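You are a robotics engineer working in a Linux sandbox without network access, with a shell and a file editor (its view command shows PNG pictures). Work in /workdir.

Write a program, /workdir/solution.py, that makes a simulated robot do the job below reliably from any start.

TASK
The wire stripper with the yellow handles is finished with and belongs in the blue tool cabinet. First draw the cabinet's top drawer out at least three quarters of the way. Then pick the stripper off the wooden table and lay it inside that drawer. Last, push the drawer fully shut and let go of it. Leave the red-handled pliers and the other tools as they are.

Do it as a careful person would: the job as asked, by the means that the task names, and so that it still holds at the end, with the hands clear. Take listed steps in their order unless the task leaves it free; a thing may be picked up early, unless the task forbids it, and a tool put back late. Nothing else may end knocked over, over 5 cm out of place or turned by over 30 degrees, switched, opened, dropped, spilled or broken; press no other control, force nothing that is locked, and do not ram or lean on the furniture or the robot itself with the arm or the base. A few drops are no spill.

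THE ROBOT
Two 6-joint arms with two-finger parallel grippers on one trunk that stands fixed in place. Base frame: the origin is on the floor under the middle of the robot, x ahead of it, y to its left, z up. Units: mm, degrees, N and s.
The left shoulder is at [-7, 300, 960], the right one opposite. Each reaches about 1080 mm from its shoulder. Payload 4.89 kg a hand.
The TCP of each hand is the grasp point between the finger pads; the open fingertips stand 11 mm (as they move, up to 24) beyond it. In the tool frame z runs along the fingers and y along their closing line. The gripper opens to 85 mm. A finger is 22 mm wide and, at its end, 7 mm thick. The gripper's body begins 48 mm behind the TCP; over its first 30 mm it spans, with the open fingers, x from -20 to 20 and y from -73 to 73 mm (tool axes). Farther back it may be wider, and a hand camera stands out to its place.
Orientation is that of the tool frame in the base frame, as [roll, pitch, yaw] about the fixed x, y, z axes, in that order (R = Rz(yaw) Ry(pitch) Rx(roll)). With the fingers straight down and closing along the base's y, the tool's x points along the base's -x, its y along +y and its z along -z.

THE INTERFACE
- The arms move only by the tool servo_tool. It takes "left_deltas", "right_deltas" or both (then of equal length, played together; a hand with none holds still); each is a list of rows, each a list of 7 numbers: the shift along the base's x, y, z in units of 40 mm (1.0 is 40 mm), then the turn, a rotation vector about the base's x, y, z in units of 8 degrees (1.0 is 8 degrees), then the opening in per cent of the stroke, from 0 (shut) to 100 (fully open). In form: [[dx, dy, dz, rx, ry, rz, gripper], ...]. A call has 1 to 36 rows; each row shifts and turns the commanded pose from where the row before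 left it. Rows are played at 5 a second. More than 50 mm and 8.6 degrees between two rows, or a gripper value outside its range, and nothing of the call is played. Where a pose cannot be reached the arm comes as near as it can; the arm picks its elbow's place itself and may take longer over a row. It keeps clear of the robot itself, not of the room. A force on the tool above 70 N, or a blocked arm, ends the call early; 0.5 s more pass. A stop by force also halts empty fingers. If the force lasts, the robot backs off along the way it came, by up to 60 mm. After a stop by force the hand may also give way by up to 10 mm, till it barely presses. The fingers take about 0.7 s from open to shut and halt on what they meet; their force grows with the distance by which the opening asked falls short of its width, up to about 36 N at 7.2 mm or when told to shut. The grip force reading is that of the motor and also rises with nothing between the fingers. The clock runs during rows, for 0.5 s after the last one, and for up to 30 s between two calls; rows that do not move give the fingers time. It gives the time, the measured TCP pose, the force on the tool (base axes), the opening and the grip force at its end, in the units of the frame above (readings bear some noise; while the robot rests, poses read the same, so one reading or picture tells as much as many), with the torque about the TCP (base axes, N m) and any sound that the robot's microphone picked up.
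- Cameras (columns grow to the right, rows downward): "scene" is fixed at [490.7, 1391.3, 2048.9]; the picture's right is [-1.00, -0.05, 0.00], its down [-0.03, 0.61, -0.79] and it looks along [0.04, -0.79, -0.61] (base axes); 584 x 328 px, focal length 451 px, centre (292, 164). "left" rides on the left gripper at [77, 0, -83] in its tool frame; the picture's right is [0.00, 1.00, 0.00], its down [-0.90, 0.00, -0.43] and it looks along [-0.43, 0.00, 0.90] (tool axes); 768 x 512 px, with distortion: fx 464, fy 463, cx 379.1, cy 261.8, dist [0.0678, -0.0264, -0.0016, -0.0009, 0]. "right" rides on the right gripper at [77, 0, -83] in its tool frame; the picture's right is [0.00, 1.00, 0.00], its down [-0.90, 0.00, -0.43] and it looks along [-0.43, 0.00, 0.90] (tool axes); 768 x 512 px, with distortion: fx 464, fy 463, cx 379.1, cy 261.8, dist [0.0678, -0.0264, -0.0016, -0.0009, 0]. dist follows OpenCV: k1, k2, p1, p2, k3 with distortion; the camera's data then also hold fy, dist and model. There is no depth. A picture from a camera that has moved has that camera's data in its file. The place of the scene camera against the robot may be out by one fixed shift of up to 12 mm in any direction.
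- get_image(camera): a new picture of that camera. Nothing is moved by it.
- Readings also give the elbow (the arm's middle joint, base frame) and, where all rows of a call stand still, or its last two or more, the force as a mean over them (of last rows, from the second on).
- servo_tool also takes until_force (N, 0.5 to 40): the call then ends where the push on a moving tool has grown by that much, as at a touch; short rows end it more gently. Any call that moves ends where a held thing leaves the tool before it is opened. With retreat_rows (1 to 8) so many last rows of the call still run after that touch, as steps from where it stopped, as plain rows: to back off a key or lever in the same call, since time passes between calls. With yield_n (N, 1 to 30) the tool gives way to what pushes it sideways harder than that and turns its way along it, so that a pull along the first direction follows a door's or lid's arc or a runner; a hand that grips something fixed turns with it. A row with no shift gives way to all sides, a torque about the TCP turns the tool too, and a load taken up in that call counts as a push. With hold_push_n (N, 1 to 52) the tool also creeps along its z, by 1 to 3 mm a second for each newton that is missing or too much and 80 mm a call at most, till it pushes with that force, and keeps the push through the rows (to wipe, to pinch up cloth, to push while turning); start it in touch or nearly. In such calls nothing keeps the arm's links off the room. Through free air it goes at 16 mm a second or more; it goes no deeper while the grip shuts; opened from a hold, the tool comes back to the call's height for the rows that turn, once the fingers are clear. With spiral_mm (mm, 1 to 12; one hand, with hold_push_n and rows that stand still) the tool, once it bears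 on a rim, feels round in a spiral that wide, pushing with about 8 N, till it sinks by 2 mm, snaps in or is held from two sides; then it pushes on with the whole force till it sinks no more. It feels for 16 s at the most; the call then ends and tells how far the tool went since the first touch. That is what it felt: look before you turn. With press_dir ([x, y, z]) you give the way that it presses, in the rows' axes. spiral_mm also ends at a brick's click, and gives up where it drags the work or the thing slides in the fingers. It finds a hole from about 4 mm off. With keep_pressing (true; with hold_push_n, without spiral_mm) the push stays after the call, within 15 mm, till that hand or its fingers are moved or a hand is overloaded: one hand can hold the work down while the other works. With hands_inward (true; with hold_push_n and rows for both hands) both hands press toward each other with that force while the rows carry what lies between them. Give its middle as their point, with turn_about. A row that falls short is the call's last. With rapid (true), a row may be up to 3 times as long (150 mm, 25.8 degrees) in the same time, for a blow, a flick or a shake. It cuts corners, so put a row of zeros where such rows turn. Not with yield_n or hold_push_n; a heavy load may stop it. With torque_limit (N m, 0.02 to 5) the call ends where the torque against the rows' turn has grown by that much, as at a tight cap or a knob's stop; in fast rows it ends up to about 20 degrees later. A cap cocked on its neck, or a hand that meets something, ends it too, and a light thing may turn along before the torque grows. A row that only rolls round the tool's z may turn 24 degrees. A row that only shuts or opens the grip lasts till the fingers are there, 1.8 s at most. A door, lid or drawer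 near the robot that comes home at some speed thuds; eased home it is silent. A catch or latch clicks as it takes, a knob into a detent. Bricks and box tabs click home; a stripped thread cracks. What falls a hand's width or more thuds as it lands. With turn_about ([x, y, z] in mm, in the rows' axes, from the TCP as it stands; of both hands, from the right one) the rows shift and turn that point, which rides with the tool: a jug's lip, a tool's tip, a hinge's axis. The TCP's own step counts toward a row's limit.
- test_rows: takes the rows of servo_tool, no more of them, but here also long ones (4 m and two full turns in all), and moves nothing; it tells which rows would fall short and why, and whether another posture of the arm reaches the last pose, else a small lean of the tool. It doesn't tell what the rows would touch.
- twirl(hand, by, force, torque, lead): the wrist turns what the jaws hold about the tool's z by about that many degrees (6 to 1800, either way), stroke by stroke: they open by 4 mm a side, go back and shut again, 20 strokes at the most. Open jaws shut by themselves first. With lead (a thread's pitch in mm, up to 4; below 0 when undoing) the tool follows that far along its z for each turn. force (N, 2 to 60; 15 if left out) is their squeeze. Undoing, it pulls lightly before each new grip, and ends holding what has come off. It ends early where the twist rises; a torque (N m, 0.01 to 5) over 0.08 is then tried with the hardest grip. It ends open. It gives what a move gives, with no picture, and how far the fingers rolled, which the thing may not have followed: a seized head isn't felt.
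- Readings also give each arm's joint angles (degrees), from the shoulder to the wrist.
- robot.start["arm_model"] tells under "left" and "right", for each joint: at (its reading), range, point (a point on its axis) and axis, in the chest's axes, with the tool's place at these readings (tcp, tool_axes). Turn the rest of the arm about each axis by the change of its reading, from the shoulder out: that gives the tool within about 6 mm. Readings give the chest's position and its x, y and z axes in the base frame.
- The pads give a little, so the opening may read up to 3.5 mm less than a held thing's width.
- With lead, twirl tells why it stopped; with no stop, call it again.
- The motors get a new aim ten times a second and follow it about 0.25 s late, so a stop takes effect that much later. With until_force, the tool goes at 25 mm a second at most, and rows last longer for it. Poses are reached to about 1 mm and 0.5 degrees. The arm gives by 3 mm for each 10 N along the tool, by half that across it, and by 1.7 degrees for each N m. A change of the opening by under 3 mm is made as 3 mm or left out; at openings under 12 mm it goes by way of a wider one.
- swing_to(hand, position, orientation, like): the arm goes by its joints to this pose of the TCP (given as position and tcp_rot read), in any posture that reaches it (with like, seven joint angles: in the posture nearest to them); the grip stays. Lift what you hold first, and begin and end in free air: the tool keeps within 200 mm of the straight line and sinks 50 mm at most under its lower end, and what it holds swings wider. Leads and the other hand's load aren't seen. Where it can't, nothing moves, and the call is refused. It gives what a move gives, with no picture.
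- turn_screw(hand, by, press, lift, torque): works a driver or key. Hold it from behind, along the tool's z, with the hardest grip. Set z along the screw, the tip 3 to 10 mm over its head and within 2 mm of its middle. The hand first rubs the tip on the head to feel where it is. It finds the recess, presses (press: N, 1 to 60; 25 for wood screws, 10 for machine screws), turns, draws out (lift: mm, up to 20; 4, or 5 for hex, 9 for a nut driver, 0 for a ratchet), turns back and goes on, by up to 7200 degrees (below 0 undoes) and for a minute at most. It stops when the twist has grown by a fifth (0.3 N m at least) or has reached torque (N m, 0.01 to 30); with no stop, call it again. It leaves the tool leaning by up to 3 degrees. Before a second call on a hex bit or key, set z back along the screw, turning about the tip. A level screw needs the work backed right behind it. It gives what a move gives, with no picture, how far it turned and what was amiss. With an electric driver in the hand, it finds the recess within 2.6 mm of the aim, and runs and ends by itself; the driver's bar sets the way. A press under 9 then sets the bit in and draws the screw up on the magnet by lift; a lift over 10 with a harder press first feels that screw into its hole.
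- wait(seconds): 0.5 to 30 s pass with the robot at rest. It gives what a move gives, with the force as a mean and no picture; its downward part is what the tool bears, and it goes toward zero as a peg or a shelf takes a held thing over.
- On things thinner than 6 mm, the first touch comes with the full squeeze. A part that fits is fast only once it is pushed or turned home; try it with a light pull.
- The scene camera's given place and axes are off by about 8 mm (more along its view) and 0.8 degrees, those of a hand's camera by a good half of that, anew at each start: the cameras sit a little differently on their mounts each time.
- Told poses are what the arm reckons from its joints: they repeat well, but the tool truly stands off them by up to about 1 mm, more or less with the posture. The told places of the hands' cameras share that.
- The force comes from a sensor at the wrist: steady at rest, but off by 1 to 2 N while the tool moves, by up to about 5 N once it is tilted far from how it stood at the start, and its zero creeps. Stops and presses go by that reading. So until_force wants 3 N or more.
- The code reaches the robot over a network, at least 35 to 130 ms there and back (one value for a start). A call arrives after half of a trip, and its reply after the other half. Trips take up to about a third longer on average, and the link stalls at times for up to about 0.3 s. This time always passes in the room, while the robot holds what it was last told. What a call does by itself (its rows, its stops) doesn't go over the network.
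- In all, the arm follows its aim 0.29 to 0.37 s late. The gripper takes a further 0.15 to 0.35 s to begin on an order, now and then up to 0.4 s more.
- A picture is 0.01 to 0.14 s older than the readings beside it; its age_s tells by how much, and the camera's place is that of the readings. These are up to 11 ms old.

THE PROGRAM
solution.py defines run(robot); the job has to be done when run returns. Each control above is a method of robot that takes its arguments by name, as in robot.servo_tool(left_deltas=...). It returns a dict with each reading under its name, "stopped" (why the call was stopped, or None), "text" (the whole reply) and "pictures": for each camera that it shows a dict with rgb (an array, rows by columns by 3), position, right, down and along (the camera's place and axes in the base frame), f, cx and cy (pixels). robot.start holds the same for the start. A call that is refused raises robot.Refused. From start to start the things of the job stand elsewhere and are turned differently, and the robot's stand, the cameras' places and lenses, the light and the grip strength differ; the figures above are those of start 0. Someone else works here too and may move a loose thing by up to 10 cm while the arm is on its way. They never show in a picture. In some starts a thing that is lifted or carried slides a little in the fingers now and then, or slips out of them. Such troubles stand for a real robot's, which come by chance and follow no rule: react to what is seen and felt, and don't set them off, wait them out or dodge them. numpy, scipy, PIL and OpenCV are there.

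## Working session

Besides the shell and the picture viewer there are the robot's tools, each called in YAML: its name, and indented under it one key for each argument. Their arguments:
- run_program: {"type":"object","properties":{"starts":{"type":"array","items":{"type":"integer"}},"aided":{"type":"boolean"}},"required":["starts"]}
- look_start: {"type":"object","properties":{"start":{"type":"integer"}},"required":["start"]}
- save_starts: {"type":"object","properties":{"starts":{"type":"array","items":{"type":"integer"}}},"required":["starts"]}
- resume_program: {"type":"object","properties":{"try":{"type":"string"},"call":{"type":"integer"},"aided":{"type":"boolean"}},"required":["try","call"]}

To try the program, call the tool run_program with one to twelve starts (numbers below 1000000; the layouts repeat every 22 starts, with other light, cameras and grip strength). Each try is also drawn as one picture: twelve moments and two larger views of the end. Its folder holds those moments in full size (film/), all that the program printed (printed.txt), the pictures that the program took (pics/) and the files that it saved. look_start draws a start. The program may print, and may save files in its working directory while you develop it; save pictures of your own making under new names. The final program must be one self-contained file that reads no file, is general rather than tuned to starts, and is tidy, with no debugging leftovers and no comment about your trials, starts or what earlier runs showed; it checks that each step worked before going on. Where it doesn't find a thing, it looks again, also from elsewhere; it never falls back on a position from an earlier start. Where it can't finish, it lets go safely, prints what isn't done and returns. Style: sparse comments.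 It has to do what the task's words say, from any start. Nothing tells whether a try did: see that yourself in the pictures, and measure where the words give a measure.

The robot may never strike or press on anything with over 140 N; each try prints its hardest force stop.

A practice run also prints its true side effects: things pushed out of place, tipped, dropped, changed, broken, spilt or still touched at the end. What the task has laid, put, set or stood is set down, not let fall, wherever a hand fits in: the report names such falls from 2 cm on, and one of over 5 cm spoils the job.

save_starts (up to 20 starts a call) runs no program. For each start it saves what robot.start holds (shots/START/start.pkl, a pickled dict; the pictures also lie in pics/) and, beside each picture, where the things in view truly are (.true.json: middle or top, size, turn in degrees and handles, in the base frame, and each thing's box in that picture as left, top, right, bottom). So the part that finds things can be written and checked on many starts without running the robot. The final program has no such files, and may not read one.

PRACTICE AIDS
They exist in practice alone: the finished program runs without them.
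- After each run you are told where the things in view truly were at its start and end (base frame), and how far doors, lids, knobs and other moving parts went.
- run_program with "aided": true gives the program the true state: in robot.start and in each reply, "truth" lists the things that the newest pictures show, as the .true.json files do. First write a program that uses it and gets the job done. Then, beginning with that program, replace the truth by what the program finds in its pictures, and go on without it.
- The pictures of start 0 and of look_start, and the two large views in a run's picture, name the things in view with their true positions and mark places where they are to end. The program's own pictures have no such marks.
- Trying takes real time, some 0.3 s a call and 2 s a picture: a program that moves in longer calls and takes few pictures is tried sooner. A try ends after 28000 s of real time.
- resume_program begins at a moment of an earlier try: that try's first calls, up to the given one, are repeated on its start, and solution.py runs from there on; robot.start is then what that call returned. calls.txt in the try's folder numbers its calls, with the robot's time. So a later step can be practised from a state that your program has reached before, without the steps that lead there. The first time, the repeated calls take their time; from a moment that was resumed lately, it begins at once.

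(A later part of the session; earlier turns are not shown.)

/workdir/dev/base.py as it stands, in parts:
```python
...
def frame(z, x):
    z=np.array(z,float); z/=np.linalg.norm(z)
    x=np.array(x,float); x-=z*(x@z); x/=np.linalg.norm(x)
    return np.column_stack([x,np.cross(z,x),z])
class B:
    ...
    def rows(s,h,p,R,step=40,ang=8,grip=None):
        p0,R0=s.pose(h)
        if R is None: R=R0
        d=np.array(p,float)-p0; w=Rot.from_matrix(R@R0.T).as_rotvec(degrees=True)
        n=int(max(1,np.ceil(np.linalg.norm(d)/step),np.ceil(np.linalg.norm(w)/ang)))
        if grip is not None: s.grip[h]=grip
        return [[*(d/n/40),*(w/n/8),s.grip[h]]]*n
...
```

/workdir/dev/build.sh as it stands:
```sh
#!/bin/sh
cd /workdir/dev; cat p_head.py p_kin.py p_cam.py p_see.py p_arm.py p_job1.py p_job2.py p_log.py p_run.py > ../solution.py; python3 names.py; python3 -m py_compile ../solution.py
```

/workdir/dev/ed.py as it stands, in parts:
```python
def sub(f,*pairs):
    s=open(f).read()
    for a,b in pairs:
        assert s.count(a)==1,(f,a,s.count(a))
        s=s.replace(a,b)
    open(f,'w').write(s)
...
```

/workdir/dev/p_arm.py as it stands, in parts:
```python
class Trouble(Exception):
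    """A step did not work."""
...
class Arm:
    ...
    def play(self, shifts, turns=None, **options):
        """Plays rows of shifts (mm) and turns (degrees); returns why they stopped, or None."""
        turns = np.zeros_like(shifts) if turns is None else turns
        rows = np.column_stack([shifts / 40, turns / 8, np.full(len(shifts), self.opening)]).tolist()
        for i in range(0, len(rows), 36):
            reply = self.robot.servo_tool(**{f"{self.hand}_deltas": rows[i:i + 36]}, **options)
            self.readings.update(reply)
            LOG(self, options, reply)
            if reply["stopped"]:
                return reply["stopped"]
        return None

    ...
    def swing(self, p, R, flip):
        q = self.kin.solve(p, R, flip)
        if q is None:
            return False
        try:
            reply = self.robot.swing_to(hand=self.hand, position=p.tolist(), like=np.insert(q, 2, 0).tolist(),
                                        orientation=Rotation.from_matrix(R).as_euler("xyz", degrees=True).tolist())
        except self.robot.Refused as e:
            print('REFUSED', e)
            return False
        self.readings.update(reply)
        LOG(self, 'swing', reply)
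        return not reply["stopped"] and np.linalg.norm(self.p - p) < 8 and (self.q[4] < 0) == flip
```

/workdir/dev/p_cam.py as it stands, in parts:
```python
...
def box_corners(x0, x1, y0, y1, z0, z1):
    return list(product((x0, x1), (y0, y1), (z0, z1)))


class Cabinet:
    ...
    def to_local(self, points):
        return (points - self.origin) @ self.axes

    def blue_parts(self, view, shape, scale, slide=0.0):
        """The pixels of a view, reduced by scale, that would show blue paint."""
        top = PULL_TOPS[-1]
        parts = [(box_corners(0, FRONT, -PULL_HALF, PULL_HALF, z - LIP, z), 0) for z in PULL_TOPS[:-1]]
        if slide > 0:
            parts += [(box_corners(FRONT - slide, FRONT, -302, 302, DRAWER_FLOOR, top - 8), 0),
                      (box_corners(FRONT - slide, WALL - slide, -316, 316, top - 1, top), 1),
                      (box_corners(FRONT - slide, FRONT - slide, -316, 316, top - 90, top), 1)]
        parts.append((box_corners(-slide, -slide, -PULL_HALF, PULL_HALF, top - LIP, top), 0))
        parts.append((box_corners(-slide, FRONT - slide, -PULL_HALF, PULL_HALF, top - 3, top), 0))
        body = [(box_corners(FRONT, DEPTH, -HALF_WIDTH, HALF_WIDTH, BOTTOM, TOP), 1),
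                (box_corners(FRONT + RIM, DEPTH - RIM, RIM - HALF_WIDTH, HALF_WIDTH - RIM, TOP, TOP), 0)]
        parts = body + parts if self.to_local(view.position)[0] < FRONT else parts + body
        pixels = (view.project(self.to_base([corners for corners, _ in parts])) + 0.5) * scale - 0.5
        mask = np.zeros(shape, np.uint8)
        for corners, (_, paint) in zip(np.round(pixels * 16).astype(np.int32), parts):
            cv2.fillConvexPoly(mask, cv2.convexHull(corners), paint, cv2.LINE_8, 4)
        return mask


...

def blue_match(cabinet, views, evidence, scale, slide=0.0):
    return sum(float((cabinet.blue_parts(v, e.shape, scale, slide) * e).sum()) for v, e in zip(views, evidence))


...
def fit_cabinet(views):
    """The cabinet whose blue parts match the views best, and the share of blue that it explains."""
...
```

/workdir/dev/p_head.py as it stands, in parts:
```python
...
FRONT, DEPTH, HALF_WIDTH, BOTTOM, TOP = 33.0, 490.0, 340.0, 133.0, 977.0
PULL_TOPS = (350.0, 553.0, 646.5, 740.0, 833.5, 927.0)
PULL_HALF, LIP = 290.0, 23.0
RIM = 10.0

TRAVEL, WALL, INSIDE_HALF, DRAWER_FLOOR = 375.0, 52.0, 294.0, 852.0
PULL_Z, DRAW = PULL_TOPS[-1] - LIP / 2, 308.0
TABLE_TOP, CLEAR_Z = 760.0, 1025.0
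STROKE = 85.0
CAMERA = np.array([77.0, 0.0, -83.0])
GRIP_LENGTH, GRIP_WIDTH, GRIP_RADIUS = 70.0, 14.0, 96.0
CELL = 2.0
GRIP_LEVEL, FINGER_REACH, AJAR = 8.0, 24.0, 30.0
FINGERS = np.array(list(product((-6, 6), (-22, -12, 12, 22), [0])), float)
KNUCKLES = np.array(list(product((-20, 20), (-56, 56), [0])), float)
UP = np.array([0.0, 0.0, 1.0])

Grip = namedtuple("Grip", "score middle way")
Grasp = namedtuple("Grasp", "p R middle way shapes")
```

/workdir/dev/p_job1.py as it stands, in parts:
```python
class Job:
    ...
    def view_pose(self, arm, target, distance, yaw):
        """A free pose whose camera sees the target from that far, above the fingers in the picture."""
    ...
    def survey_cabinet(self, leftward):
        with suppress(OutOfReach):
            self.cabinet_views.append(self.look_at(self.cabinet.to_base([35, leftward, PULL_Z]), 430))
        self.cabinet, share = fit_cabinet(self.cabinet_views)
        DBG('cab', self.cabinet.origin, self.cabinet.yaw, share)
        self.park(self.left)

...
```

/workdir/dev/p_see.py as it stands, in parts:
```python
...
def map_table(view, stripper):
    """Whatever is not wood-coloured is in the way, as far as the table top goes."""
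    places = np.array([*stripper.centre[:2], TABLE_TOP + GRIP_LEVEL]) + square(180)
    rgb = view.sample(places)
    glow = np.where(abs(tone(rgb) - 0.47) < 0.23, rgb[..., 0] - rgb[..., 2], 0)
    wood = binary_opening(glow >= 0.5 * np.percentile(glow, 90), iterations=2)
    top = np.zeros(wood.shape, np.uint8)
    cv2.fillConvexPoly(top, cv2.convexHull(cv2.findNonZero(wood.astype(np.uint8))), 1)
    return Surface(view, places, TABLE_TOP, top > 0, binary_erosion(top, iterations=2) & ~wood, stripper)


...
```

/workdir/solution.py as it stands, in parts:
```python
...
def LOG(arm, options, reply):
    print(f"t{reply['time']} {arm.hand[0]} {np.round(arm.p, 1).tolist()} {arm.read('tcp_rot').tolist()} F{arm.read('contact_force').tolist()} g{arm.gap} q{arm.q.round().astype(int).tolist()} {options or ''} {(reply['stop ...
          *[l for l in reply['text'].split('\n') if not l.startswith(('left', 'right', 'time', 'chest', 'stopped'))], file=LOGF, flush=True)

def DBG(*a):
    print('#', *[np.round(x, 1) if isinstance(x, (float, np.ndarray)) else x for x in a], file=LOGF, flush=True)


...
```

```bash
cd /workdir/dev; cat p_job2.py p_log.py p_run.py; cat ed.py names.py lg.sh
```

```text
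    def room_in_drawer(self, points):
        local = self.cabinet.to_local(points)
        return np.minimum(local[..., 0] - (WALL - self.slide), INSIDE_HALF - abs(local[..., 1]))

    def lies_in_drawer(self, stripper):
        return self.room_in_drawer(stripper.spine).min() > 0 and stripper.spine[:, 2].max() < DRAWER_FLOOR + 55

    def search_drawer(self, leftward):
        target = self.cabinet.to_base([168 - self.slide, leftward, DRAWER_FLOOR + GRIP_LEVEL])
        views = self.inspect(target, 350)
        stripper = pair_up(find_grips(views, target, 300))
        if stripper and stripper.centre[2] < DRAWER_FLOOR - 15:
            stripper = None
        return stripper, map_drawer(views[0], self.cabinet, self.slide, stripper)

    def grips_beside_cabinet(self, view, centre):
        return [grip for grip in find_grips([view], centre, 350) if self.cabinet.to_local(grip.middle)[1] > HALF_WIDTH]

    def table_places(self):
        """Where to look: where the stripper last lay, where the room's camera sees a grip, then beside the cabinet."""
        yield from self.last_seen[-1:]
        beside = [self.cabinet.to_base([inward, HALF_WIDTH + 200, TABLE_TOP + GRIP_LEVEL]) for inward in (0, -200, 200)]
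        scene = View(self.robot.get_image(camera="scene")["pictures"]["scene"])
        yield from [grip.middle for grip in self.grips_beside_cabinet(scene, beside[0])[:2]]
        yield from beside

    def search_table(self):
        for target in self.table_places():
            with suppress(OutOfReach):
                grips = self.grips_beside_cabinet(self.look_at(target, 560), target)
                stripper = pair_up(grips)
                for centre in [stripper.centre] if stripper else [grip.middle for grip in grips[:2]]:
                    views = self.inspect(centre, 380)
                    stripper = pair_up(find_grips(views, centre, 220))
                    if stripper:
                        self.last_seen.append(np.array([*stripper.centre[:2], target[2]]))
                        return stripper, map_table(views[0], stripper)
        return None, None

    def search(self):
        """The stripper, the surface that it lies on and the drawer's floor."""
        stripper, floor = self.search_drawer(150)
        if stripper:
            return stripper, floor, floor
        stripper, table = self.search_table()
        if stripper:
            return stripper, table, floor
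        for leftward in (260, -40):
            with suppress(OutOfReach):
                stripper, floor = self.search_drawer(leftward)
            if stripper:
                return stripper, floor, floor
        raise Trouble("the stripper was not found")

    def plan_rest(self, shapes, floor):
        """Room and hand pose at which a held stripper lies freest on the drawer's floor."""
        arm = self.left
        spots = floor.places[::2, ::2].reshape(-1, 3)
        spots = spots[(floor.room(spots) > 15) & (self.cabinet.to_local(spots)[:, 0] < -90)]
        spots[:, 2] = DRAWER_FLOOR + FINGER_REACH + 1
        for place in self.avoided:
            spots = spots[np.linalg.norm(spots - place, axis=1) > 50]
        far = np.linalg.norm(spots - arm.kin.base, axis=1)
        outline, rim = np.vstack([shapes[0], FINGERS]), np.vstack([*shapes[1:, -1], KNUCKLES])
        poses = []
        for yaw in range(0, 360, 5):
            R = facing(self.cabinet.yaw + yaw)
            room = np.minimum(floor.room(spots[:, None] + outline @ R.T).min(1) - GRIP_WIDTH / 2,
                              self.room_in_drawer(spots[:, None] + rim @ R.T).min(1))
            scores = np.minimum(room, 20) - 0.05 * far
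            poses += [(scores[i], room[i], spots[i], R) for i in np.argsort(-scores)[:8]]
        for _, room, p, R in sorted(poses, key=lambda pose: -pose[0]):
            if room > -GRIP_WIDTH and min(self.room(arm, at, R) for at in (p, np.array([*p[:2], CLEAR_Z]))) > 12:
                return room, p, R
        return None

    def choose_spot(self, stripper, i, R, surface):
        """Score and TCP place of the freest spot along one grip, or None."""
        spots = []
        for along in range(-18, 19, 6):
            p = stripper.middles[i] + along * stripper.ways[i]
            p[2] = max(p[2] - 9, surface.level + 1) + FINGER_REACH
            fingers = p + FINGERS @ R.T
            to_other_arm = np.linalg.norm((fingers[:, None] - stripper.arms[1 - i])[..., :2], axis=2).min()
            room = min(surface.room(fingers).min(), to_other_arm - GRIP_WIDTH / 2)
            between_walls = surface.level == DRAWER_FLOOR and p[2] < PULL_Z
            if between_walls and self.room_in_drawer(p + KNUCKLES @ R.T).min() < -4:
                continue
            if min(self.room(self.left, p + up * UP, R) for up in (0, 150)) > 5:
                tried = sum(np.linalg.norm(p - miss) < 10 for miss in self.missed)
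                spots.append((3 * min(room, 9) + 8 * surface.bears(fingers).mean() - 0.15 * along - 15 * tried, p))
        return max(spots, key=lambda spot: spot[0], default=None)

    def plan_grasp(self, stripper, surface, floor):
        """The grip and the way round that leave most room, here and in the drawer."""
        kin, plans = self.left.kin, []
        for i, sign in product((0, 1), (1, -1)):
            middle, way = stripper.middles[i], stripper.ways[i]
            R = tool_frame(-UP, sign * way)
            spot = abs(way[2]) < 0.8 and self.choose_spot(stripper, i, R, surface)
            if not spot:
                continue
            score, p = spot
            shapes = (np.array([stripper.levelled(i, swing).spine for swing in (0, -12, 12)]) - p) @ R
            rest = self.plan_rest(shapes, floor)
            DBG('option', i, sign, score, rest and float(rest[0]), self.cabinet.to_local(p))
            if rest:
                roll = abs(kin.solve(p, R)[5] - kin.solve(*rest[1:])[5])
                over_table = max(self.cabinet.to_local(p)[1] - HALF_WIDTH - 250, 0)
                raised = max(middle[2] - stripper.middles[1 - i, 2] - 8, 0)
                plans.append((score + min(rest[0], 12) - 0.02 * roll - 0.3 * over_table - raised,
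                              Grasp(p, R, middle, way, shapes)))
        return max(plans, key=lambda plan: plan[0])[1] if plans else None

    def pick(self, grasp):
        """Looks once more from close above, then shuts the fingers on the grip."""
        arm = self.left
        p, R = grasp.p, grasp.R
        arm.opening = 100 * AJAR / STROKE
        arm.travel(p + 110 * UP, R)
        arm.go(p + 55 * UP, R, 15)
        seen = fit_grip([arm.look()], grasp.middle, grasp.way)
        shift = seen.middle - grasp.middle
        angle = np.degrees(np.arcsin(np.cross(grasp.way, seen.way)[2]))
        DBG('hover', seen.score * 100, shift @ R, angle)
        if seen.score < 0.5 or np.linalg.norm(shift) > 10 or abs(angle) > 8:
            raise Trouble("the stripper is not where it was seen")
        p, R = p + shift, turn(UP, angle) @ R
        arm.go(p + 55 * UP, R, 15)
        arm.lower(p[2] - 5, 4)
        arm.grip(0)
        DBG('gripped', arm.p - p, arm.gap)
        if abs(arm.gap - GRIP_WIDTH + 1.5) > 3.5:
            self.missed.append(p)
            raise Trouble("the fingers did not close on the grip alone")

    def lay(self, grasp, floor):
        """Carries the stripper over and lowers it, elsewhere if it meets something on the way down."""
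        arm = self.left
        for _ in range(3):
            rest = self.plan_rest(grasp.shapes, floor)
            if not rest:
                break
            _, p, R = rest
            over = np.array([*p[:2], CLEAR_Z])
            arm.go(arm.p + 40 * UP, step=8)
            arm.rise(CLEAR_Z, 20)
            # The hinge swings when the hand rolls fast, so the roll is made slowly, over the drawer.
            with suppress(OutOfReach):
                arm.travel(over, arm.R, 30)
            arm.travel(over, R, 15)
            arm.go(p + 95 * UP, R, 20)
            arm.lower(p[2] - 8, 8)
            DBG('down', arm.p - p, self.cabinet.to_local(p), arm.gap)
            if not arm.holding:
                raise Trouble("the stripper slipped out")
            if arm.p[2] < p[2] + 18:
                return
            self.avoided.append(p)
        raise Trouble("the stripper found no free place in the drawer")

    def move_stripper(self, grasp, floor):
        """Tells whether the stripper was set down in the drawer; if not and still held, it is put back."""
        arm, picked, laid = self.left, None, False
        try:
            self.pick(grasp)
            picked = arm.p, arm.R
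            # What lay under the stripper was hidden, so that place does not count as free.
            self.avoided.append(arm.p)
            self.lay(grasp, floor)
            laid = True
        except Trouble as trouble:
            print(f"Setback: {trouble}.")
            if picked and arm.holding:
                arm.travel(picked[0] + 60 * UP, picked[1], 15)
                arm.lower(picked[0][2] - 3, 8)
        arm.grip(max(AJAR, arm.gap + 8) if arm.holding else AJAR)
        arm.rise(arm.p[2] + 50, 12)
        return laid

    def stow(self):
        """Picks the stripper up where it lies, until it has been set down in the drawer and is seen there."""
        laid = False
        for tries_left in range(6, -1, -1):
            stripper, surface, floor = self.search()
            inside = self.lies_in_drawer(stripper)
            DBG('found', inside, self.room_in_drawer(stripper.spine).min(), surface.room(stripper.spine).min(), stripper.misfit, stripper.spine[:, 2].max() - surface.level)
            grasp = tries_left and not (inside and laid) and self.plan_grasp(stripper, surface, floor)
            if not grasp:
                break
            laid = self.move_stripper(grasp, floor)
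        if not inside:
            raise Trouble("the stripper could not be brought into the drawer")
        self.park(self.left)


LOGF = open('log.txt', 'w')
def LOG(arm, options, reply):
    print(f"t{reply['time']} {arm.hand[0]} {np.round(arm.p, 1).tolist()} {arm.read('tcp_rot').tolist()} F{arm.read('contact_force').tolist()} g{arm.gap} q{arm.q.round().astype(int).tolist()} {options or ''} {(reply['stopped'] or '')[:130]}",
          *[l for l in reply['text'].split('\n') if not l.startswith(('left', 'right', 'time', 'chest', 'stopped'))], file=LOGF, flush=True)

def DBG(*a):
    print('#', *[np.round(x, 1) if isinstance(x, (float, np.ndarray)) else x for x in a], file=LOGF, flush=True)


def run(robot):
    job = Job(robot)
    steps = ["drawing the drawer out", "laying the stripper in it", "shutting the drawer"]
    done = 0
    try:
        job.find_cabinet()
        for _ in range(2):
            job.open_drawer()
            done = 1
            job.stow()
            done = 2
            if job.shut_drawer():
                print("Done: the stripper lies in the top drawer, which is shut.")
                return
        raise Trouble("the drawer does not go fully in")
    except (Trouble, robot.Refused) as trouble:
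        print(f"Not done: {', '.join(steps[done:])} ({trouble}).")
        with suppress(Trouble, robot.Refused):
            job.park(job.left)
def sub(f,*pairs):
    s=open(f).read()
    for a,b in pairs:
        assert s.count(a)==1,(f,a,s.count(a))
        s=s.replace(a,b)
    open(f,'w').write(s)
def cut(f,a,b,new):
    s=open(f).read(); i=s.index(a); j=s.index(b,i) if b else len(s)
    open(f,'w').write(s[:i]+new+s[j:])
import ast,builtins,sys,re
src=open('/workdir/solution.py').read(); t=ast.parse(src)
defined=set(dir(builtins)); used=set(); attrs=set(); attrdef=set()
for n in ast.walk(t):
    if isinstance(n,ast.Name): (used if isinstance(n.ctx,ast.Load) else defined).add(n.id)
    elif isinstance(n,(ast.FunctionDef,ast.ClassDef)): defined.add(n.name); attrdef.add(n.name)
    elif isinstance(n,ast.arg): defined.add(n.arg)
    elif isinstance(n,ast.alias): defined.add((n.asname or n.name).split('.')[0])
    elif isinstance(n,ast.ExceptHandler) and n.name: defined.add(n.name)
    elif isinstance(n,ast.Attribute): (attrs if isinstance(n.ctx,ast.Load) else attrdef).add(n.attr)
print('undefined',used-defined,'unused',(defined|attrdef)-used-attrs-set(dir(builtins))-{'_','run','__init__'})
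print('long',[i+1 for i,l in enumerate(src.split('\n')) if len(l)>120])
#!/bin/sh
# log of the stow part
sed -n '/^# pulled/,/^# shut/p' /workdir/runs/$1/log.txt | sed 's/stopped in row \([0-9]*\) (left hand): the force on the tool changed.*/TOUCH\1/; s/ q\[[^]]*\]//; s/until_force/uf/' | cut -c1-190 | tail -n +6 | head -n -${2:-11}
```

```bash
cd /workdir/dev && cp p_job1.py p_job1.bak && cp p_job2.py p_job2.bak && cp p_arm.py p_arm.bak && cp p_cam.py p_cam.bak && cp p_see.py p_see.bak && python3 - <<'E'
from ed import *
sub('p_cam.py',
('''    def blue_parts(self, view, shape, scale, slide=0.0):
        """The pixels of a view, reduced by scale, that would show blue paint."""
''','''    def blue_parts(self, view, shape, scale):
        """The pixels of a view, reduced by scale, that would show the shut cabinet's blue paint."""
'''),
('''        if slide > 0:
            parts += [(box_corners(FRONT - slide, FRONT, -302, 302, DRAWER_FLOOR, top - 8), 0),
                      (box_corners(FRONT - slide, WALL - slide, -316, 316, top - 1, top), 1),
                      (box_corners(FRONT - slide, FRONT - slide, -316, 316, top - 90, top), 1)]
        parts.append((box_corners(-slide, -slide, -PULL_HALF, PULL_HALF, top - LIP, top), 0))
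        parts.append((box_corners(-slide, FRONT - slide, -PULL_HALF, PULL_HALF, top - 3, top), 0))
''','''        parts += [(box_corners(0, 0, -PULL_HALF, PULL_HALF, top - LIP, top), 0),
                  (box_corners(0, FRONT, -PULL_HALF, PULL_HALF, top - 3, top), 0)]
'''),
('''def blue_match(cabinet, views, evidence, scale, slide=0.0):
    return sum(float((cabinet.blue_parts(v, e.shape, scale, slide) * e).sum()) for v, e in zip(views, evidence))
''','''def blue_match(cabinet, views, evidence, scale):
    return sum(float((cabinet.blue_parts(v, e.shape, scale) * e).sum()) for v, e in zip(views, evidence))
'''))
sub('p_see.py',
('''    cv2.fillConvexPoly(top, cv2.convexHull(cv2.findNonZero(wood.astype(np.uint8))), 1)
''','''    if wood.any():
        cv2.fillConvexPoly(top, cv2.convexHull(cv2.findNonZero(wood.astype(np.uint8))), 1)
'''))
sub('p_arm.py',
('''            reply = self.robot.servo_tool(**{f"{self.hand}_deltas": rows[i:i + 36]}, **options)
''','''            try:
                reply = self.robot.servo_tool(**{f"{self.hand}_deltas": rows[i:i + 36]}, **options)
            except self.robot.Refused as refusal:
                raise Trouble(f"a move of the {self.hand} hand was refused: {refusal}") from refusal
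'''),
('''        except self.robot.Refused as e:
            print('REFUSED', e)
''','''        except self.robot.Refused:
'''))
sub('p_job1.py',
('''        arm = self.left
        pose = self.view_pose(arm, target, distance, self.cabinet.yaw)
''','''        arm = self.left
        # Tall fixtures stand on the table's far part, so the hand stays on the cabinet's side.
        beyond = max(self.cabinet.to_local(target)[1] - HALF_WIDTH - 370, 0)
        pose = self.view_pose(arm, target - beyond * self.cabinet.axes[:, 1], distance, self.cabinet.yaw)
'''),
('''        self.cabinet, share = fit_cabinet(self.cabinet_views)
        DBG('cab', self.cabinet.origin, self.cabinet.yaw, share)
''','''        self.cabinet, _ = fit_cabinet(self.cabinet_views)
        DBG('cab', self.cabinet.origin, self.cabinet.yaw, _)
'''))
sub('p_job2.py',
('''            self.missed.append(p)
            raise Trouble("the fingers did not close''','''            raise Trouble("the fingers did not close'''),
('''            print(f"Setback: {trouble}.")
            if picked and arm.holding:
''','''            print(f"Setback: {trouble}.")
            self.missed.append(grasp.p)
            if picked and arm.holding:
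'''))
sub('p_head.py',
('''RIM = 10.0

TRAVEL, WALL, INSIDE_HALF, DRAWER_FLOOR = 375.0, 52.0, 294.0, 852.0
PULL_Z, DRAW = PULL_TOPS[-1] - LIP / 2, 308.0
TABLE_TOP, CLEAR_Z = 760.0, 1025.0
STROKE = 85.0
CAMERA = np.array([77.0, 0.0, -83.0])
GRIP_LENGTH, GRIP_WIDTH, GRIP_RADIUS = 70.0, 14.0, 96.0
CELL = 2.0
GRIP_LEVEL, FINGER_REACH, AJAR = 8.0, 24.0, 30.0
FINGERS = np.array(list(product((-6, 6), (-22, -12, 12, 22), [0])), float)
KNUCKLES = np.array(list(product((-20, 20), (-56, 56), [0])), float)
UP = np.array([0.0, 0.0, 1.0])
''','''TRAVEL, WALL, INSIDE_HALF, DRAWER_FLOOR = 375.0, 52.0, 294.0, 852.0
PULL_Z, DRAW = PULL_TOPS[-1] - LIP / 2, 308.0
TABLE_TOP, CLEAR_Z = 760.0, 1025.0

# The stripper's yellow grips: size, distance from the pivot and height over what they lie on.
GRIP_LENGTH, GRIP_WIDTH, GRIP_RADIUS, GRIP_LEVEL = 70.0, 14.0, 96.0, 8.0

# The hand, in its tool frame.
STROKE, AJAR, FINGER_REACH = 85.0, 30.0, 24.0
CAMERA = np.array([77.0, 0.0, -83.0])
FINGERS = np.array(list(product((-6, 6), (-22, -12, 12, 22), [0])), float)
KNUCKLES = np.array(list(product((-20, 20), (-56, 56), [0])), float)

CELL = 2.0
UP = np.array([0.0, 0.0, 1.0])
'''),
('PULL_HALF, LIP = 290.0, 23.0\n','PULL_HALF, LIP, RIM = 290.0, 23.0, 10.0\n'))
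E
cat > final.sh <<'E'
#!/bin/sh
cd /workdir/dev; cat p_head.py p_kin.py p_cam.py p_see.py p_arm.py p_job1.py p_job2.py p_run.py | grep -v '^ *\(LOG\|DBG\)(' > ../solution.py; python3 names.py; python3 -m py_compile ../solution.py
E
chmod +x final.sh; ./final.sh; wc ../solution.py; grep -n 'LOG\|DBG\|open(\|print(' ../solution.py; python3 -m pyflakes ../solution.py 2>&1 | head; python3 -m pycodestyle --max-line-length=120 ../solution.py 2>&1 | head
```

```text
undefined set() unused set()
long []
 1025  5657 47768 ../solution.py
798:            print(f"Setback: {trouble}.")
983:            print(f"Setback: {trouble}.")
1019:                print("Done: the stripper lies in the top drawer, which is shut.")
1023:        print(f"Not done: {', '.join(steps[done:])} ({trouble}).")
python3.13: No module named pyflakes
python3.13: No module named pycodestyle
```

run_program:
  starts: [110,111,112,113,114,115,116,117,118,119,120,121]

```text
start 110: the program ran to its end; ended at 189 s after 72 calls; force stops 0; side effects: none; picture: runs/020_start110/film.png
truly, at the start (base frame, mm): top tool cabinet drawer middle [901.0, -320.0, 872.0], slid to 0.0 (shut 0.0, open 375.0); wire stripper middle [661.0, 237.0, 766.0], turned -123.0 degrees; stripper handle middle [761.0, 242.0, 766.0], turned to 90.0 degrees (shut 7.0, open 105.0); pliers handle middle [599.0, 362.0, 764.0], turned to 34.0 degrees (shut 0.0, open 48.0)
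truly, at the end (base frame, mm): top tool cabinet drawer middle [901.0, -320.0, 872.0], slid to 0.0 (shut 0.0, open 375.0); wire stripper middle [863.0, -201.0, 858.0], turned -34.0 degrees; medium claw finger middle [537.0, 563.0, 1069.0], turned to 0.0 degrees (shut 26.0, open -9.0); short claw finger middle [676.0, 520.0, 1074.0], turned to 0.0 degrees (shut 26.0, open -9.0); long claw finger middle [646.0, 667.0, 1062.0], turned to 0.0 degrees (shut 26.0, open -9.0); claw hub middle [618.0, 576.0, 956.0], slid to -0.0 (shut -16.0, open 5.0)
truly, parts that move: top tool cabinet drawer slides from 0 (shut) to 375 (open) mm: 0 at the start, 0 to 306.4 on the way, 0 at the end; stripper handle turns from 7 (shut) to 105 (open) degrees: 90 at the start, 90 to 90.2 on the way, 90.2 at the end; pliers handle turns from 0 (shut) to 48 (open) degrees: 34 at the start, 34 to 34 on the way, 34 at the end; second tool cabinet drawer slides from 0 (shut) to 375 (open) mm: 0 at the start, 0 to 0 on the way, 0 at the end; third tool cabinet drawer slides from 0 (shut) to 375 (open) mm: 0 at the start, 0 to 0 on the way, 0 at the end; fourth tool cabinet drawer slides from 0 (shut) to 375 (open) mm: 0 at the start, 0 to 0 on the way, 0 at the end; short claw finger turns from 26 (shut) to -9 (open) degrees: 0 at the start, 0 to 0 on the way, 0 at the end; medium claw finger turns from 26 (shut) to -9 (open) degrees: 0 at the start, 0 to 0 on the way, 0 at the end
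Done: the stripper lies in the top drawer, which is shut.

start 111: the program ran to its end; ended at 339 s after 191 calls; force stops 0; side effects: none; picture: runs/020_start111/film.png
truly, at the start (base frame, mm): top tool cabinet drawer middle [901.0, -320.0, 872.0], slid to 0.0 (shut 0.0, open 375.0); wire stripper middle [640.0, 215.0, 766.0], turned -165.0 degrees
truly, at the end (base frame, mm): top tool cabinet drawer middle [594.0, -320.0, 872.0], slid to 306.9 (shut 0.0, open 375.0); wire stripper middle [643.0, 249.0, 766.0], turned -180.0 degrees; top tool cabinet drawer inside top [684.0, -320.0, 852.0], turned -90.0 degrees; medium claw finger middle [537.0, 563.0, 1069.0], turned to 0.0 degrees (shut 26.0, open -9.0); short claw finger middle [676.0, 520.0, 1074.0], turned to 0.0 degrees (shut 26.0, open -9.0); long claw finger middle [646.0, 667.0, 1062.0], turned to 0.0 degrees (shut 26.0, open -9.0); claw hub middle [618.0, 576.0, 956.0], slid to -0.0 (shut -16.0, open 5.0)
truly, parts that move: top tool cabinet drawer slides from 0 (shut) to 375 (open) mm: 0 at the start, 0 to 306.9 on the way, 306.9 at the end; medium claw finger turns from 26 (shut) to -9 (open) degrees: 0 at the start, 0 to 0 on the way, 0 at the end; short claw finger turns from 26 (shut) to -9 (open) degrees: 0 at the start, 0 to 0 on the way, 0 at the end; long claw finger turns from 26 (shut) to -9 (open) degrees: 0 at the start, 0 to 0 on the way, 0 at the end; claw hub slides from -16 (shut) to 5 (open) mm: -0 at the start, -0 to -0 on the way, -0 at the end; stripper handle turns from 7 (shut) to 105 (open) degrees: 90 at the start, 84.4 to 90 on the way, 84.4 at the end; second tool cabinet drawer slides from 0 (shut) to 375 (open) mm: 0 at the start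, 0 to 0 on the way, 0 at the end; third tool cabinet drawer slides from 0 (shut) to 375 (open) mm: 0 at the start, 0 to 0 on the way, 0 at the end
Setback: the fingers did not close on the grip alone.
Setback: the fingers did not close on the grip alone.
Setback: the fingers did not close on the grip alone.
Setback: the stripper is not where it was seen.
Setback: the fingers did not close on the grip alone.
Setback: the fingers did not close on the grip alone.
Not done: laying the stripper in it, shutting the drawer (the stripper could not be brought into the drawer).

start 112: the program ran to its end; ended at 182 s after 71 calls; force stops 0; side effects: none; picture: runs/020_start112/film.png
truly, at the start (base frame, mm): top tool cabinet drawer middle [934.0, 482.0, 872.0], slid to 0.0 (shut 0.0, open 375.0); wire stripper middle [376.0, 701.0, 766.0], turned -68.0 degrees
truly, at the end (base frame, mm): top tool cabinet drawer middle [934.0, 482.0, 872.0], slid to -0.0 (shut 0.0, open 375.0); wire stripper middle [824.0, 538.0, 858.0], turned 11.0 degrees
truly, parts that move: top tool cabinet drawer slides from 0 (shut) to 375 (open) mm: 0 at the start, 0 to 305.7 on the way, -0 at the end; second tool cabinet drawer slides from 0 (shut) to 375 (open) mm: 0 at the start, 0 to 0 on the way, 0 at the end; third tool cabinet drawer slides from 0 (shut) to 375 (open) mm: 0 at the start, 0 to 0 on the way, 0 at the end; fourth tool cabinet drawer slides from 0 (shut) to 375 (open) mm: 0 at the start, 0 to 0 on the way, 0 at the end; short claw finger turns from 26 (shut) to -9 (open) degrees: 0 at the start, 0 to 0 on the way, 0 at the end; medium claw finger turns from 26 (shut) to -9 (open) degrees: 0 at the start, 0 to 0 on the way, 0 at the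 end; claw hub slides from -16 (shut) to 5 (open) mm: -0 at the start, -0 to -0 on the way, -0 at the end; stripper handle turns from 7 (shut) to 105 (open) degrees: 90 at the start, 90 to 91.8 on the way, 91.7 at the end
Done: the stripper lies in the top drawer, which is shut.

start 113: the program ran to its end; ended at 189 s after 71 calls; force stops 0; side effects: none; picture: runs/020_start113/film.png
truly, at the start (base frame, mm): top tool cabinet drawer middle [951.0, -320.0, 872.0], slid to 0.0 (shut 0.0, open 375.0); wire stripper middle [678.0, 209.0, 766.0], turned -135.0 degrees
truly, at the end (base frame, mm): top tool cabinet drawer middle [951.0, -320.0, 872.0], slid to 0.0 (shut 0.0, open 375.0); wire stripper middle [913.0, -201.0, 858.0], turned -34.0 degrees; medium claw finger middle [587.0, 563.0, 1069.0], turned to 0.0 degrees (shut 26.0, open -9.0); short claw finger middle [726.0, 520.0, 1074.0], turned to 0.0 degrees (shut 26.0, open -9.0)
truly, parts that move: top tool cabinet drawer slides from 0 (shut) to 375 (open) mm: 0 at the start, 0 to 306.9 on the way, 0 at the end; medium claw finger turns from 26 (shut) to -9 (open) degrees: 0 at the start, 0 to 0 on the way, 0 at the end; short claw finger turns from 26 (shut) to -9 (open) degrees: 0 at the start, 0 to 0 on the way, 0 at the end; stripper handle turns from 7 (shut) to 105 (open) degrees: 90 at the start, 90 to 90 on the way, 90 at the end; second tool cabinet drawer slides from 0 (shut) to 375 (open) mm: 0 at the start, 0 to 0 on the way, 0 at the end; third tool cabinet drawer slides from 0 (shut) to 375 (open) mm: 0 at the start, 0 to 0 on the way, 0 at the end; fourth tool cabinet drawer slides from 0 (shut) to 375 (open) mm: 0 at the start, 0 to 0 on the way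, 0 at the end; pliers handle turns from 0 (shut) to 48 (open) degrees: 34 at the start, 34 to 34 on the way, 34 at the end
Done: the stripper lies in the top drawer, which is shut.

start 114: the program ran to its end; ended at 173 s after 71 calls; force stops 0; side effects: none; picture: runs/020_start114/film.png
truly, at the start (base frame, mm): top tool cabinet drawer middle [899.0, 447.0, 872.0], slid to 0.0 (shut 0.0, open 375.0); wire stripper middle [351.0, 669.0, 766.0], turned 35.0 degrees
truly, at the end (base frame, mm): top tool cabinet drawer middle [899.0, 447.0, 872.0], slid to 0.0 (shut 0.0, open 375.0); wire stripper middle [807.0, 501.0, 858.0], turned 20.0 degrees
truly, parts that move: top tool cabinet drawer slides from 0 (shut) to 375 (open) mm: 0 at the start, 0 to 307.1 on the way, 0 at the end; second tool cabinet drawer slides from 0 (shut) to 375 (open) mm: 0 at the start, 0 to 0 on the way, 0 at the end; third tool cabinet drawer slides from 0 (shut) to 375 (open) mm: 0 at the start, 0 to 0 on the way, 0 at the end; fourth tool cabinet drawer slides from 0 (shut) to 375 (open) mm: 0 at the start, 0 to 0 on the way, 0 at the end; short claw finger turns from 26 (shut) to -9 (open) degrees: 0 at the start, 0 to 0 on the way, 0 at the end; claw hub slides from -16 (shut) to 5 (open) mm: -0 at the start, -0 to -0 on the way, -0 at the end; stripper handle turns from 7 (shut) to 105 (open) degrees: 90 at the start, 89.9 to 90 on the way, 89.9 at the end; pliers handle turns from 0 (shut) to 48 (open) degrees: 34 at the start, 34 to 34 on the way, 34 at the end
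Done: the stripper lies in the top drawer, which is shut.

start 115: the program ran to its end; ended at 174 s after 71 calls; force stops 0; side effects: none; picture: runs/020_start115/film.png
truly, at the start (base frame, mm): top tool cabinet drawer middle [934.0, 482.0, 872.0], slid to 0.0 (shut 0.0, open 375.0); wire stripper middle [350.0, 689.0, 766.0], turned -36.0 degrees
truly, at the end (base frame, mm): top tool cabinet drawer middle [934.0, 482.0, 872.0], slid to -0.0 (shut 0.0, open 375.0); wire stripper middle [837.0, 537.0, 858.0], turned 16.0 degrees
truly, parts that move: top tool cabinet drawer slides from 0 (shut) to 375 (open) mm: 0 at the start, 0 to 306.8 on the way, -0 at the end; second tool cabinet drawer slides from 0 (shut) to 375 (open) mm: 0 at the start, 0 to 0 on the way, 0 at the end; third tool cabinet drawer slides from 0 (shut) to 375 (open) mm: 0 at the start, 0 to 0 on the way, 0 at the end; fourth tool cabinet drawer slides from 0 (shut) to 375 (open) mm: 0 at the start, 0 to 0 on the way, 0 at the end; short claw finger turns from 26 (shut) to -9 (open) degrees: 0 at the start, 0 to 0 on the way, 0 at the end; medium claw finger turns from 26 (shut) to -9 (open) degrees: 0 at the start, 0 to 0 on the way, 0 at the end; claw hub slides from -16 (shut) to 5 (open) mm: -0 at the start, -0 to -0 on the way, -0 at the end; long claw finger turns from 26 (shut) to -9 (open) degrees: 0 at the start, 0 to 0 on the way, 0 at the end
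Done: the stripper lies in the top drawer, which is shut.

start 116: the program ran to its end; ended at 176 s after 70 calls; force stops 0; side effects: none; picture: runs/020_start116/film.png
truly, at the start (base frame, mm): top tool cabinet drawer middle [951.0, -320.0, 872.0], slid to 0.0 (shut 0.0, open 375.0); wire stripper middle [685.0, 216.0, 766.0], turned -25.0 degrees; stripper handle middle [667.0, 314.0, 766.0], turned to 90.0 degrees (shut 7.0, open 105.0)
truly, at the end (base frame, mm): top tool cabinet drawer middle [951.0, -320.0, 872.0], slid to 0.0 (shut 0.0, open 375.0); wire stripper middle [911.0, -197.0, 858.0], turned -39.0 degrees; medium claw finger middle [587.0, 563.0, 1069.0], turned to 0.0 degrees (shut 26.0, open -9.0); short claw finger middle [726.0, 520.0, 1074.0], turned to 0.0 degrees (shut 26.0, open -9.0); long claw finger middle [696.0, 667.0, 1062.0], turned to 0.0 degrees (shut 26.0, open -9.0)
truly, parts that move: top tool cabinet drawer slides from 0 (shut) to 375 (open) mm: 0 at the start, 0 to 306.5 on the way, 0 at the end; stripper handle turns from 7 (shut) to 105 (open) degrees: 90 at the start, 90 to 91.3 on the way, 91.3 at the end; medium claw finger turns from 26 (shut) to -9 (open) degrees: 0 at the start, 0 to 0 on the way, 0 at the end; short claw finger turns from 26 (shut) to -9 (open) degrees: 0 at the start, 0 to 0 on the way, 0 at the end; long claw finger turns from 26 (shut) to -9 (open) degrees: 0 at the start, 0 to 0 on the way, 0 at the end; second tool cabinet drawer slides from 0 (shut) to 375 (open) mm: 0 at the start, 0 to 0 on the way, 0 at the end; third tool cabinet drawer slides from 0 (shut) to 375 (open) mm: 0 at the start, 0 to 0 on the way, 0 at the end; fourth tool cabinet drawer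 slides from 0 (shut) to 375 (open) mm: 0 at the start, 0 to 0 on the way, 0 at the end
Done: the stripper lies in the top drawer, which is shut.

start 117: the program ran to its end; ended at 183 s after 72 calls; force stops 0; side effects: none; picture: runs/020_start117/film.png
truly, at the start (base frame, mm): top tool cabinet drawer middle [901.0, -320.0, 872.0], slid to 0.0 (shut 0.0, open 375.0); wire stripper middle [668.0, 230.0, 766.0], turned -70.0 degrees; stripper handle middle [724.0, 311.0, 769.0], turned to 89.8 degrees (shut 7.0, open 105.0); pliers handle middle [599.0, 362.0, 764.0], turned to 34.0 degrees (shut 0.0, open 48.0); plug tail middle [738.0, 310.0, 764.0]; ferrite bead middle [764.0, 293.0, 768.0], turned -37.0 degrees; long-nose pliers middle [567.0, 365.0, 765.0], turned 81.0 degrees; barrel plug middle [715.0, 332.0, 765.0], turned -54.0 degrees
truly, at the end (base frame, mm): top tool cabinet drawer middle [901.0, -320.0, 872.0], slid to 0.0 (shut 0.0, open 375.0); wire stripper middle [877.0, -222.0, 858.0], turned -19.0 degrees; medium claw finger middle [538.0, 563.0, 1069.0], turned to 0.0 degrees (shut 26.0, open -9.0); short claw finger middle [676.0, 520.0, 1074.0], turned to 0.0 degrees (shut 26.0, open -9.0)
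truly, parts that move: top tool cabinet drawer slides from 0 (shut) to 375 (open) mm: 0 at the start, 0 to 306.9 on the way, 0 at the end; stripper handle turns from 7 (shut) to 105 (open) degrees: 89.8 at the start, 89.8 to 90.3 on the way, 90.3 at the end; pliers handle turns from 0 (shut) to 48 (open) degrees: 34 at the start, 34 to 34 on the way, 34 at the end; medium claw finger turns from 26 (shut) to -9 (open) degrees: 0 at the start, 0 to 0 on the way, 0 at the end; short claw finger turns from 26 (shut) to -9 (open) degrees: 0 at the start, 0 to 0 on the way, 0 at the end; second tool cabinet drawer slides from 0 (shut) to 375 (open) mm: 0 at the start, 0 to 0 on the way, 0 at the end; third tool cabinet drawer slides from 0 (shut) to 375 (open) mm: 0 at the start, 0 to 0 on the way, 0 at the end; fourth tool cabinet drawer slides from 0 (shut) to 375 (open) mm: 0 at the start, 0 to 0 on the way, 0 at the end
Done: the stripper lies in the top drawer, which is shut.

start 118: the program ran to its end; ended at 174 s after 70 calls; force stops 0; side effects: none; picture: runs/020_start118/film.png
truly, at the start (base frame, mm): top tool cabinet drawer middle [1001.0, -320.0, 872.0], slid to 0.0 (shut 0.0, open 375.0); wire stripper middle [711.0, 204.0, 766.0], turned -36.0 degrees; stripper handle middle [712.0, 304.0, 766.0], turned to 90.0 degrees (shut 7.0, open 105.0)
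truly, at the end (base frame, mm): top tool cabinet drawer middle [1001.0, -320.0, 872.0], slid to -0.0 (shut 0.0, open 375.0); wire stripper middle [928.0, -117.0, 858.0], turned -75.0 degrees; medium claw finger middle [637.0, 563.0, 1069.0], turned to 0.0 degrees (shut 26.0, open -9.0)
truly, parts that move: top tool cabinet drawer slides from 0 (shut) to 375 (open) mm: 0 at the start, 0 to 307.7 on the way, -0 at the end; stripper handle turns from 7 (shut) to 105 (open) degrees: 90 at the start, 75.6 to 90.5 on the way, 75.6 at the end; medium claw finger turns from 26 (shut) to -9 (open) degrees: 0 at the start, 0 to 0 on the way, 0 at the end; second tool cabinet drawer slides from 0 (shut) to 375 (open) mm: 0 at the start, 0 to 0 on the way, 0 at the end; third tool cabinet drawer slides from 0 (shut) to 375 (open) mm: 0 at the start, 0 to 0 on the way, 0 at the end; fourth tool cabinet drawer slides from 0 (shut) to 375 (open) mm: 0 at the start, 0 to 0 on the way, 0 at the end; short claw finger turns from 26 (shut) to -9 (open) degrees: 0 at the start, 0 to 0 on the way, 0 at the end; claw hub slides from -16 (shut) to 5 (open) mm: -0 at the start, -0 to -0 on the way, -0 at the end
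Setback: the left hand did not get to [ 645. -149.  972.]: stopped in row 5 (left hand): the held thing left the tool; the commanded pose is now the measured one.
Done: the stripper lies in the top drawer, which is shut.

start 119: the program ran to its end; ended at 184 s after 70 calls; force stops 0; side effects: none; picture: runs/020_start119/film.png
truly, at the start (base frame, mm): top tool cabinet drawer middle [951.0, -320.0, 872.0], slid to 0.0 (shut 0.0, open 375.0); wire stripper middle [756.0, 217.0, 768.0], turned 13.0 degrees
truly, at the end (base frame, mm): top tool cabinet drawer middle [951.0, -320.0, 872.0], slid to 0.0 (shut 0.0, open 375.0); wire stripper middle [992.0, -225.0, 858.0], turned 11.0 degrees; medium claw finger middle [588.0, 563.0, 1069.0], turned to 0.0 degrees (shut 26.0, open -9.0); short claw finger middle [726.0, 520.0, 1074.0], turned to 0.0 degrees (shut 26.0, open -9.0)
truly, parts that move: top tool cabinet drawer slides from 0 (shut) to 375 (open) mm: 0 at the start, 0 to 307.4 on the way, 0 at the end; medium claw finger turns from 26 (shut) to -9 (open) degrees: 0 at the start, 0 to 0 on the way, 0 at the end; short claw finger turns from 26 (shut) to -9 (open) degrees: 0 at the start, 0 to 0 on the way, 0 at the end; second tool cabinet drawer slides from 0 (shut) to 375 (open) mm: 0 at the start, 0 to 0 on the way, 0 at the end; third tool cabinet drawer slides from 0 (shut) to 375 (open) mm: 0 at the start, 0 to 0 on the way, 0 at the end; stripper handle turns from 7 (shut) to 105 (open) degrees: 88.4 at the start, 88.2 to 88.4 on the way, 88.2 at the end; fourth tool cabinet drawer slides from 0 (shut) to 375 (open) mm: 0 at the start, 0 to 0 on the way, 0 at the end; claw hub slides from -16 (shut) to 5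 (open) mm: -0 at the start, -0 to -0 on the way, -0 at the end
Done: the stripper lies in the top drawer, which is shut.

start 120: the program ran to its end; ended at 179 s after 71 calls; force stops 0; side effects: none; picture: runs/020_start120/film.png
truly, at the start (base frame, mm): top tool cabinet drawer middle [1001.0, -270.0, 872.0], slid to 0.0 (shut 0.0, open 375.0); wire stripper middle [792.0, 253.0, 766.0], turned -17.0 degrees
truly, at the end (base frame, mm): top tool cabinet drawer middle [1001.0, -270.0, 872.0], slid to 0.0 (shut 0.0, open 375.0); wire stripper middle [964.0, -150.0, 858.0], turned -35.0 degrees; medium claw finger middle [638.0, 613.0, 1069.0], turned to 0.0 degrees (shut 26.0, open -9.0)
truly, parts that move: top tool cabinet drawer slides from 0 (shut) to 375 (open) mm: 0 at the start, 0 to 306.9 on the way, 0 at the end; medium claw finger turns from 26 (shut) to -9 (open) degrees: 0 at the start, 0 to 0 on the way, 0 at the end; second tool cabinet drawer slides from 0 (shut) to 375 (open) mm: 0 at the start, 0 to 0 on the way, 0 at the end; third tool cabinet drawer slides from 0 (shut) to 375 (open) mm: 0 at the start, 0 to 0 on the way, 0 at the end; fourth tool cabinet drawer slides from 0 (shut) to 375 (open) mm: 0 at the start, 0 to 0 on the way, 0 at the end; short claw finger turns from 26 (shut) to -9 (open) degrees: 0 at the start, 0 to 0 on the way, 0 at the end; stripper handle turns from 7 (shut) to 105 (open) degrees: 85.9 at the start, 51 to 87.4 on the way, 51 at the end; claw hub slides from -16 (shut) to 5 (open) mm: -0 at the start, -0 to -0 on the way, -0 at the end
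Done: the stripper lies in the top drawer, which is shut.

start 121: the program ran to its end; ended at 187 s after 72 calls; force stops 0; side effects: none; picture: runs/020_start121/film.png
truly, at the start (base frame, mm): top tool cabinet drawer middle [951.0, -320.0, 872.0], slid to 0.0 (shut 0.0, open 375.0); wire stripper middle [725.0, 222.0, 768.0], turned -161.0 degrees
truly, at the end (base frame, mm): top tool cabinet drawer middle [951.0, -320.0, 872.0], slid to 0.0 (shut 0.0, open 375.0); wire stripper middle [915.0, -196.0, 858.0], turned -34.0 degrees
truly, parts that move: top tool cabinet drawer slides from 0 (shut) to 375 (open) mm: 0 at the start, 0 to 307.4 on the way, 0 at the end; second tool cabinet drawer slides from 0 (shut) to 375 (open) mm: 0 at the start, 0 to 0 on the way, 0 at the end; stripper handle turns from 7 (shut) to 105 (open) degrees: 90.2 at the start, 90.2 to 91.1 on the way, 91 at the end; third tool cabinet drawer slides from 0 (shut) to 375 (open) mm: 0 at the start, 0 to 0 on the way, 0 at the end; fourth tool cabinet drawer slides from 0 (shut) to 375 (open) mm: 0 at the start, 0 to 0 on the way, 0 at the end; pliers handle turns from 0 (shut) to 48 (open) degrees: 34 at the start, 34 to 34 on the way, 34 at the end; thumb screw turns from -900 (shut) to 540 (open) degrees: 0 at the start, 0 to 0 on the way, 0 at the end; wallet flap turns from 0 (shut) to 178 (open) degrees: -0 at the start, -0 to -0 on the way, -0 at the end
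Done: the stripper lies in the top drawer, which is shut.
```

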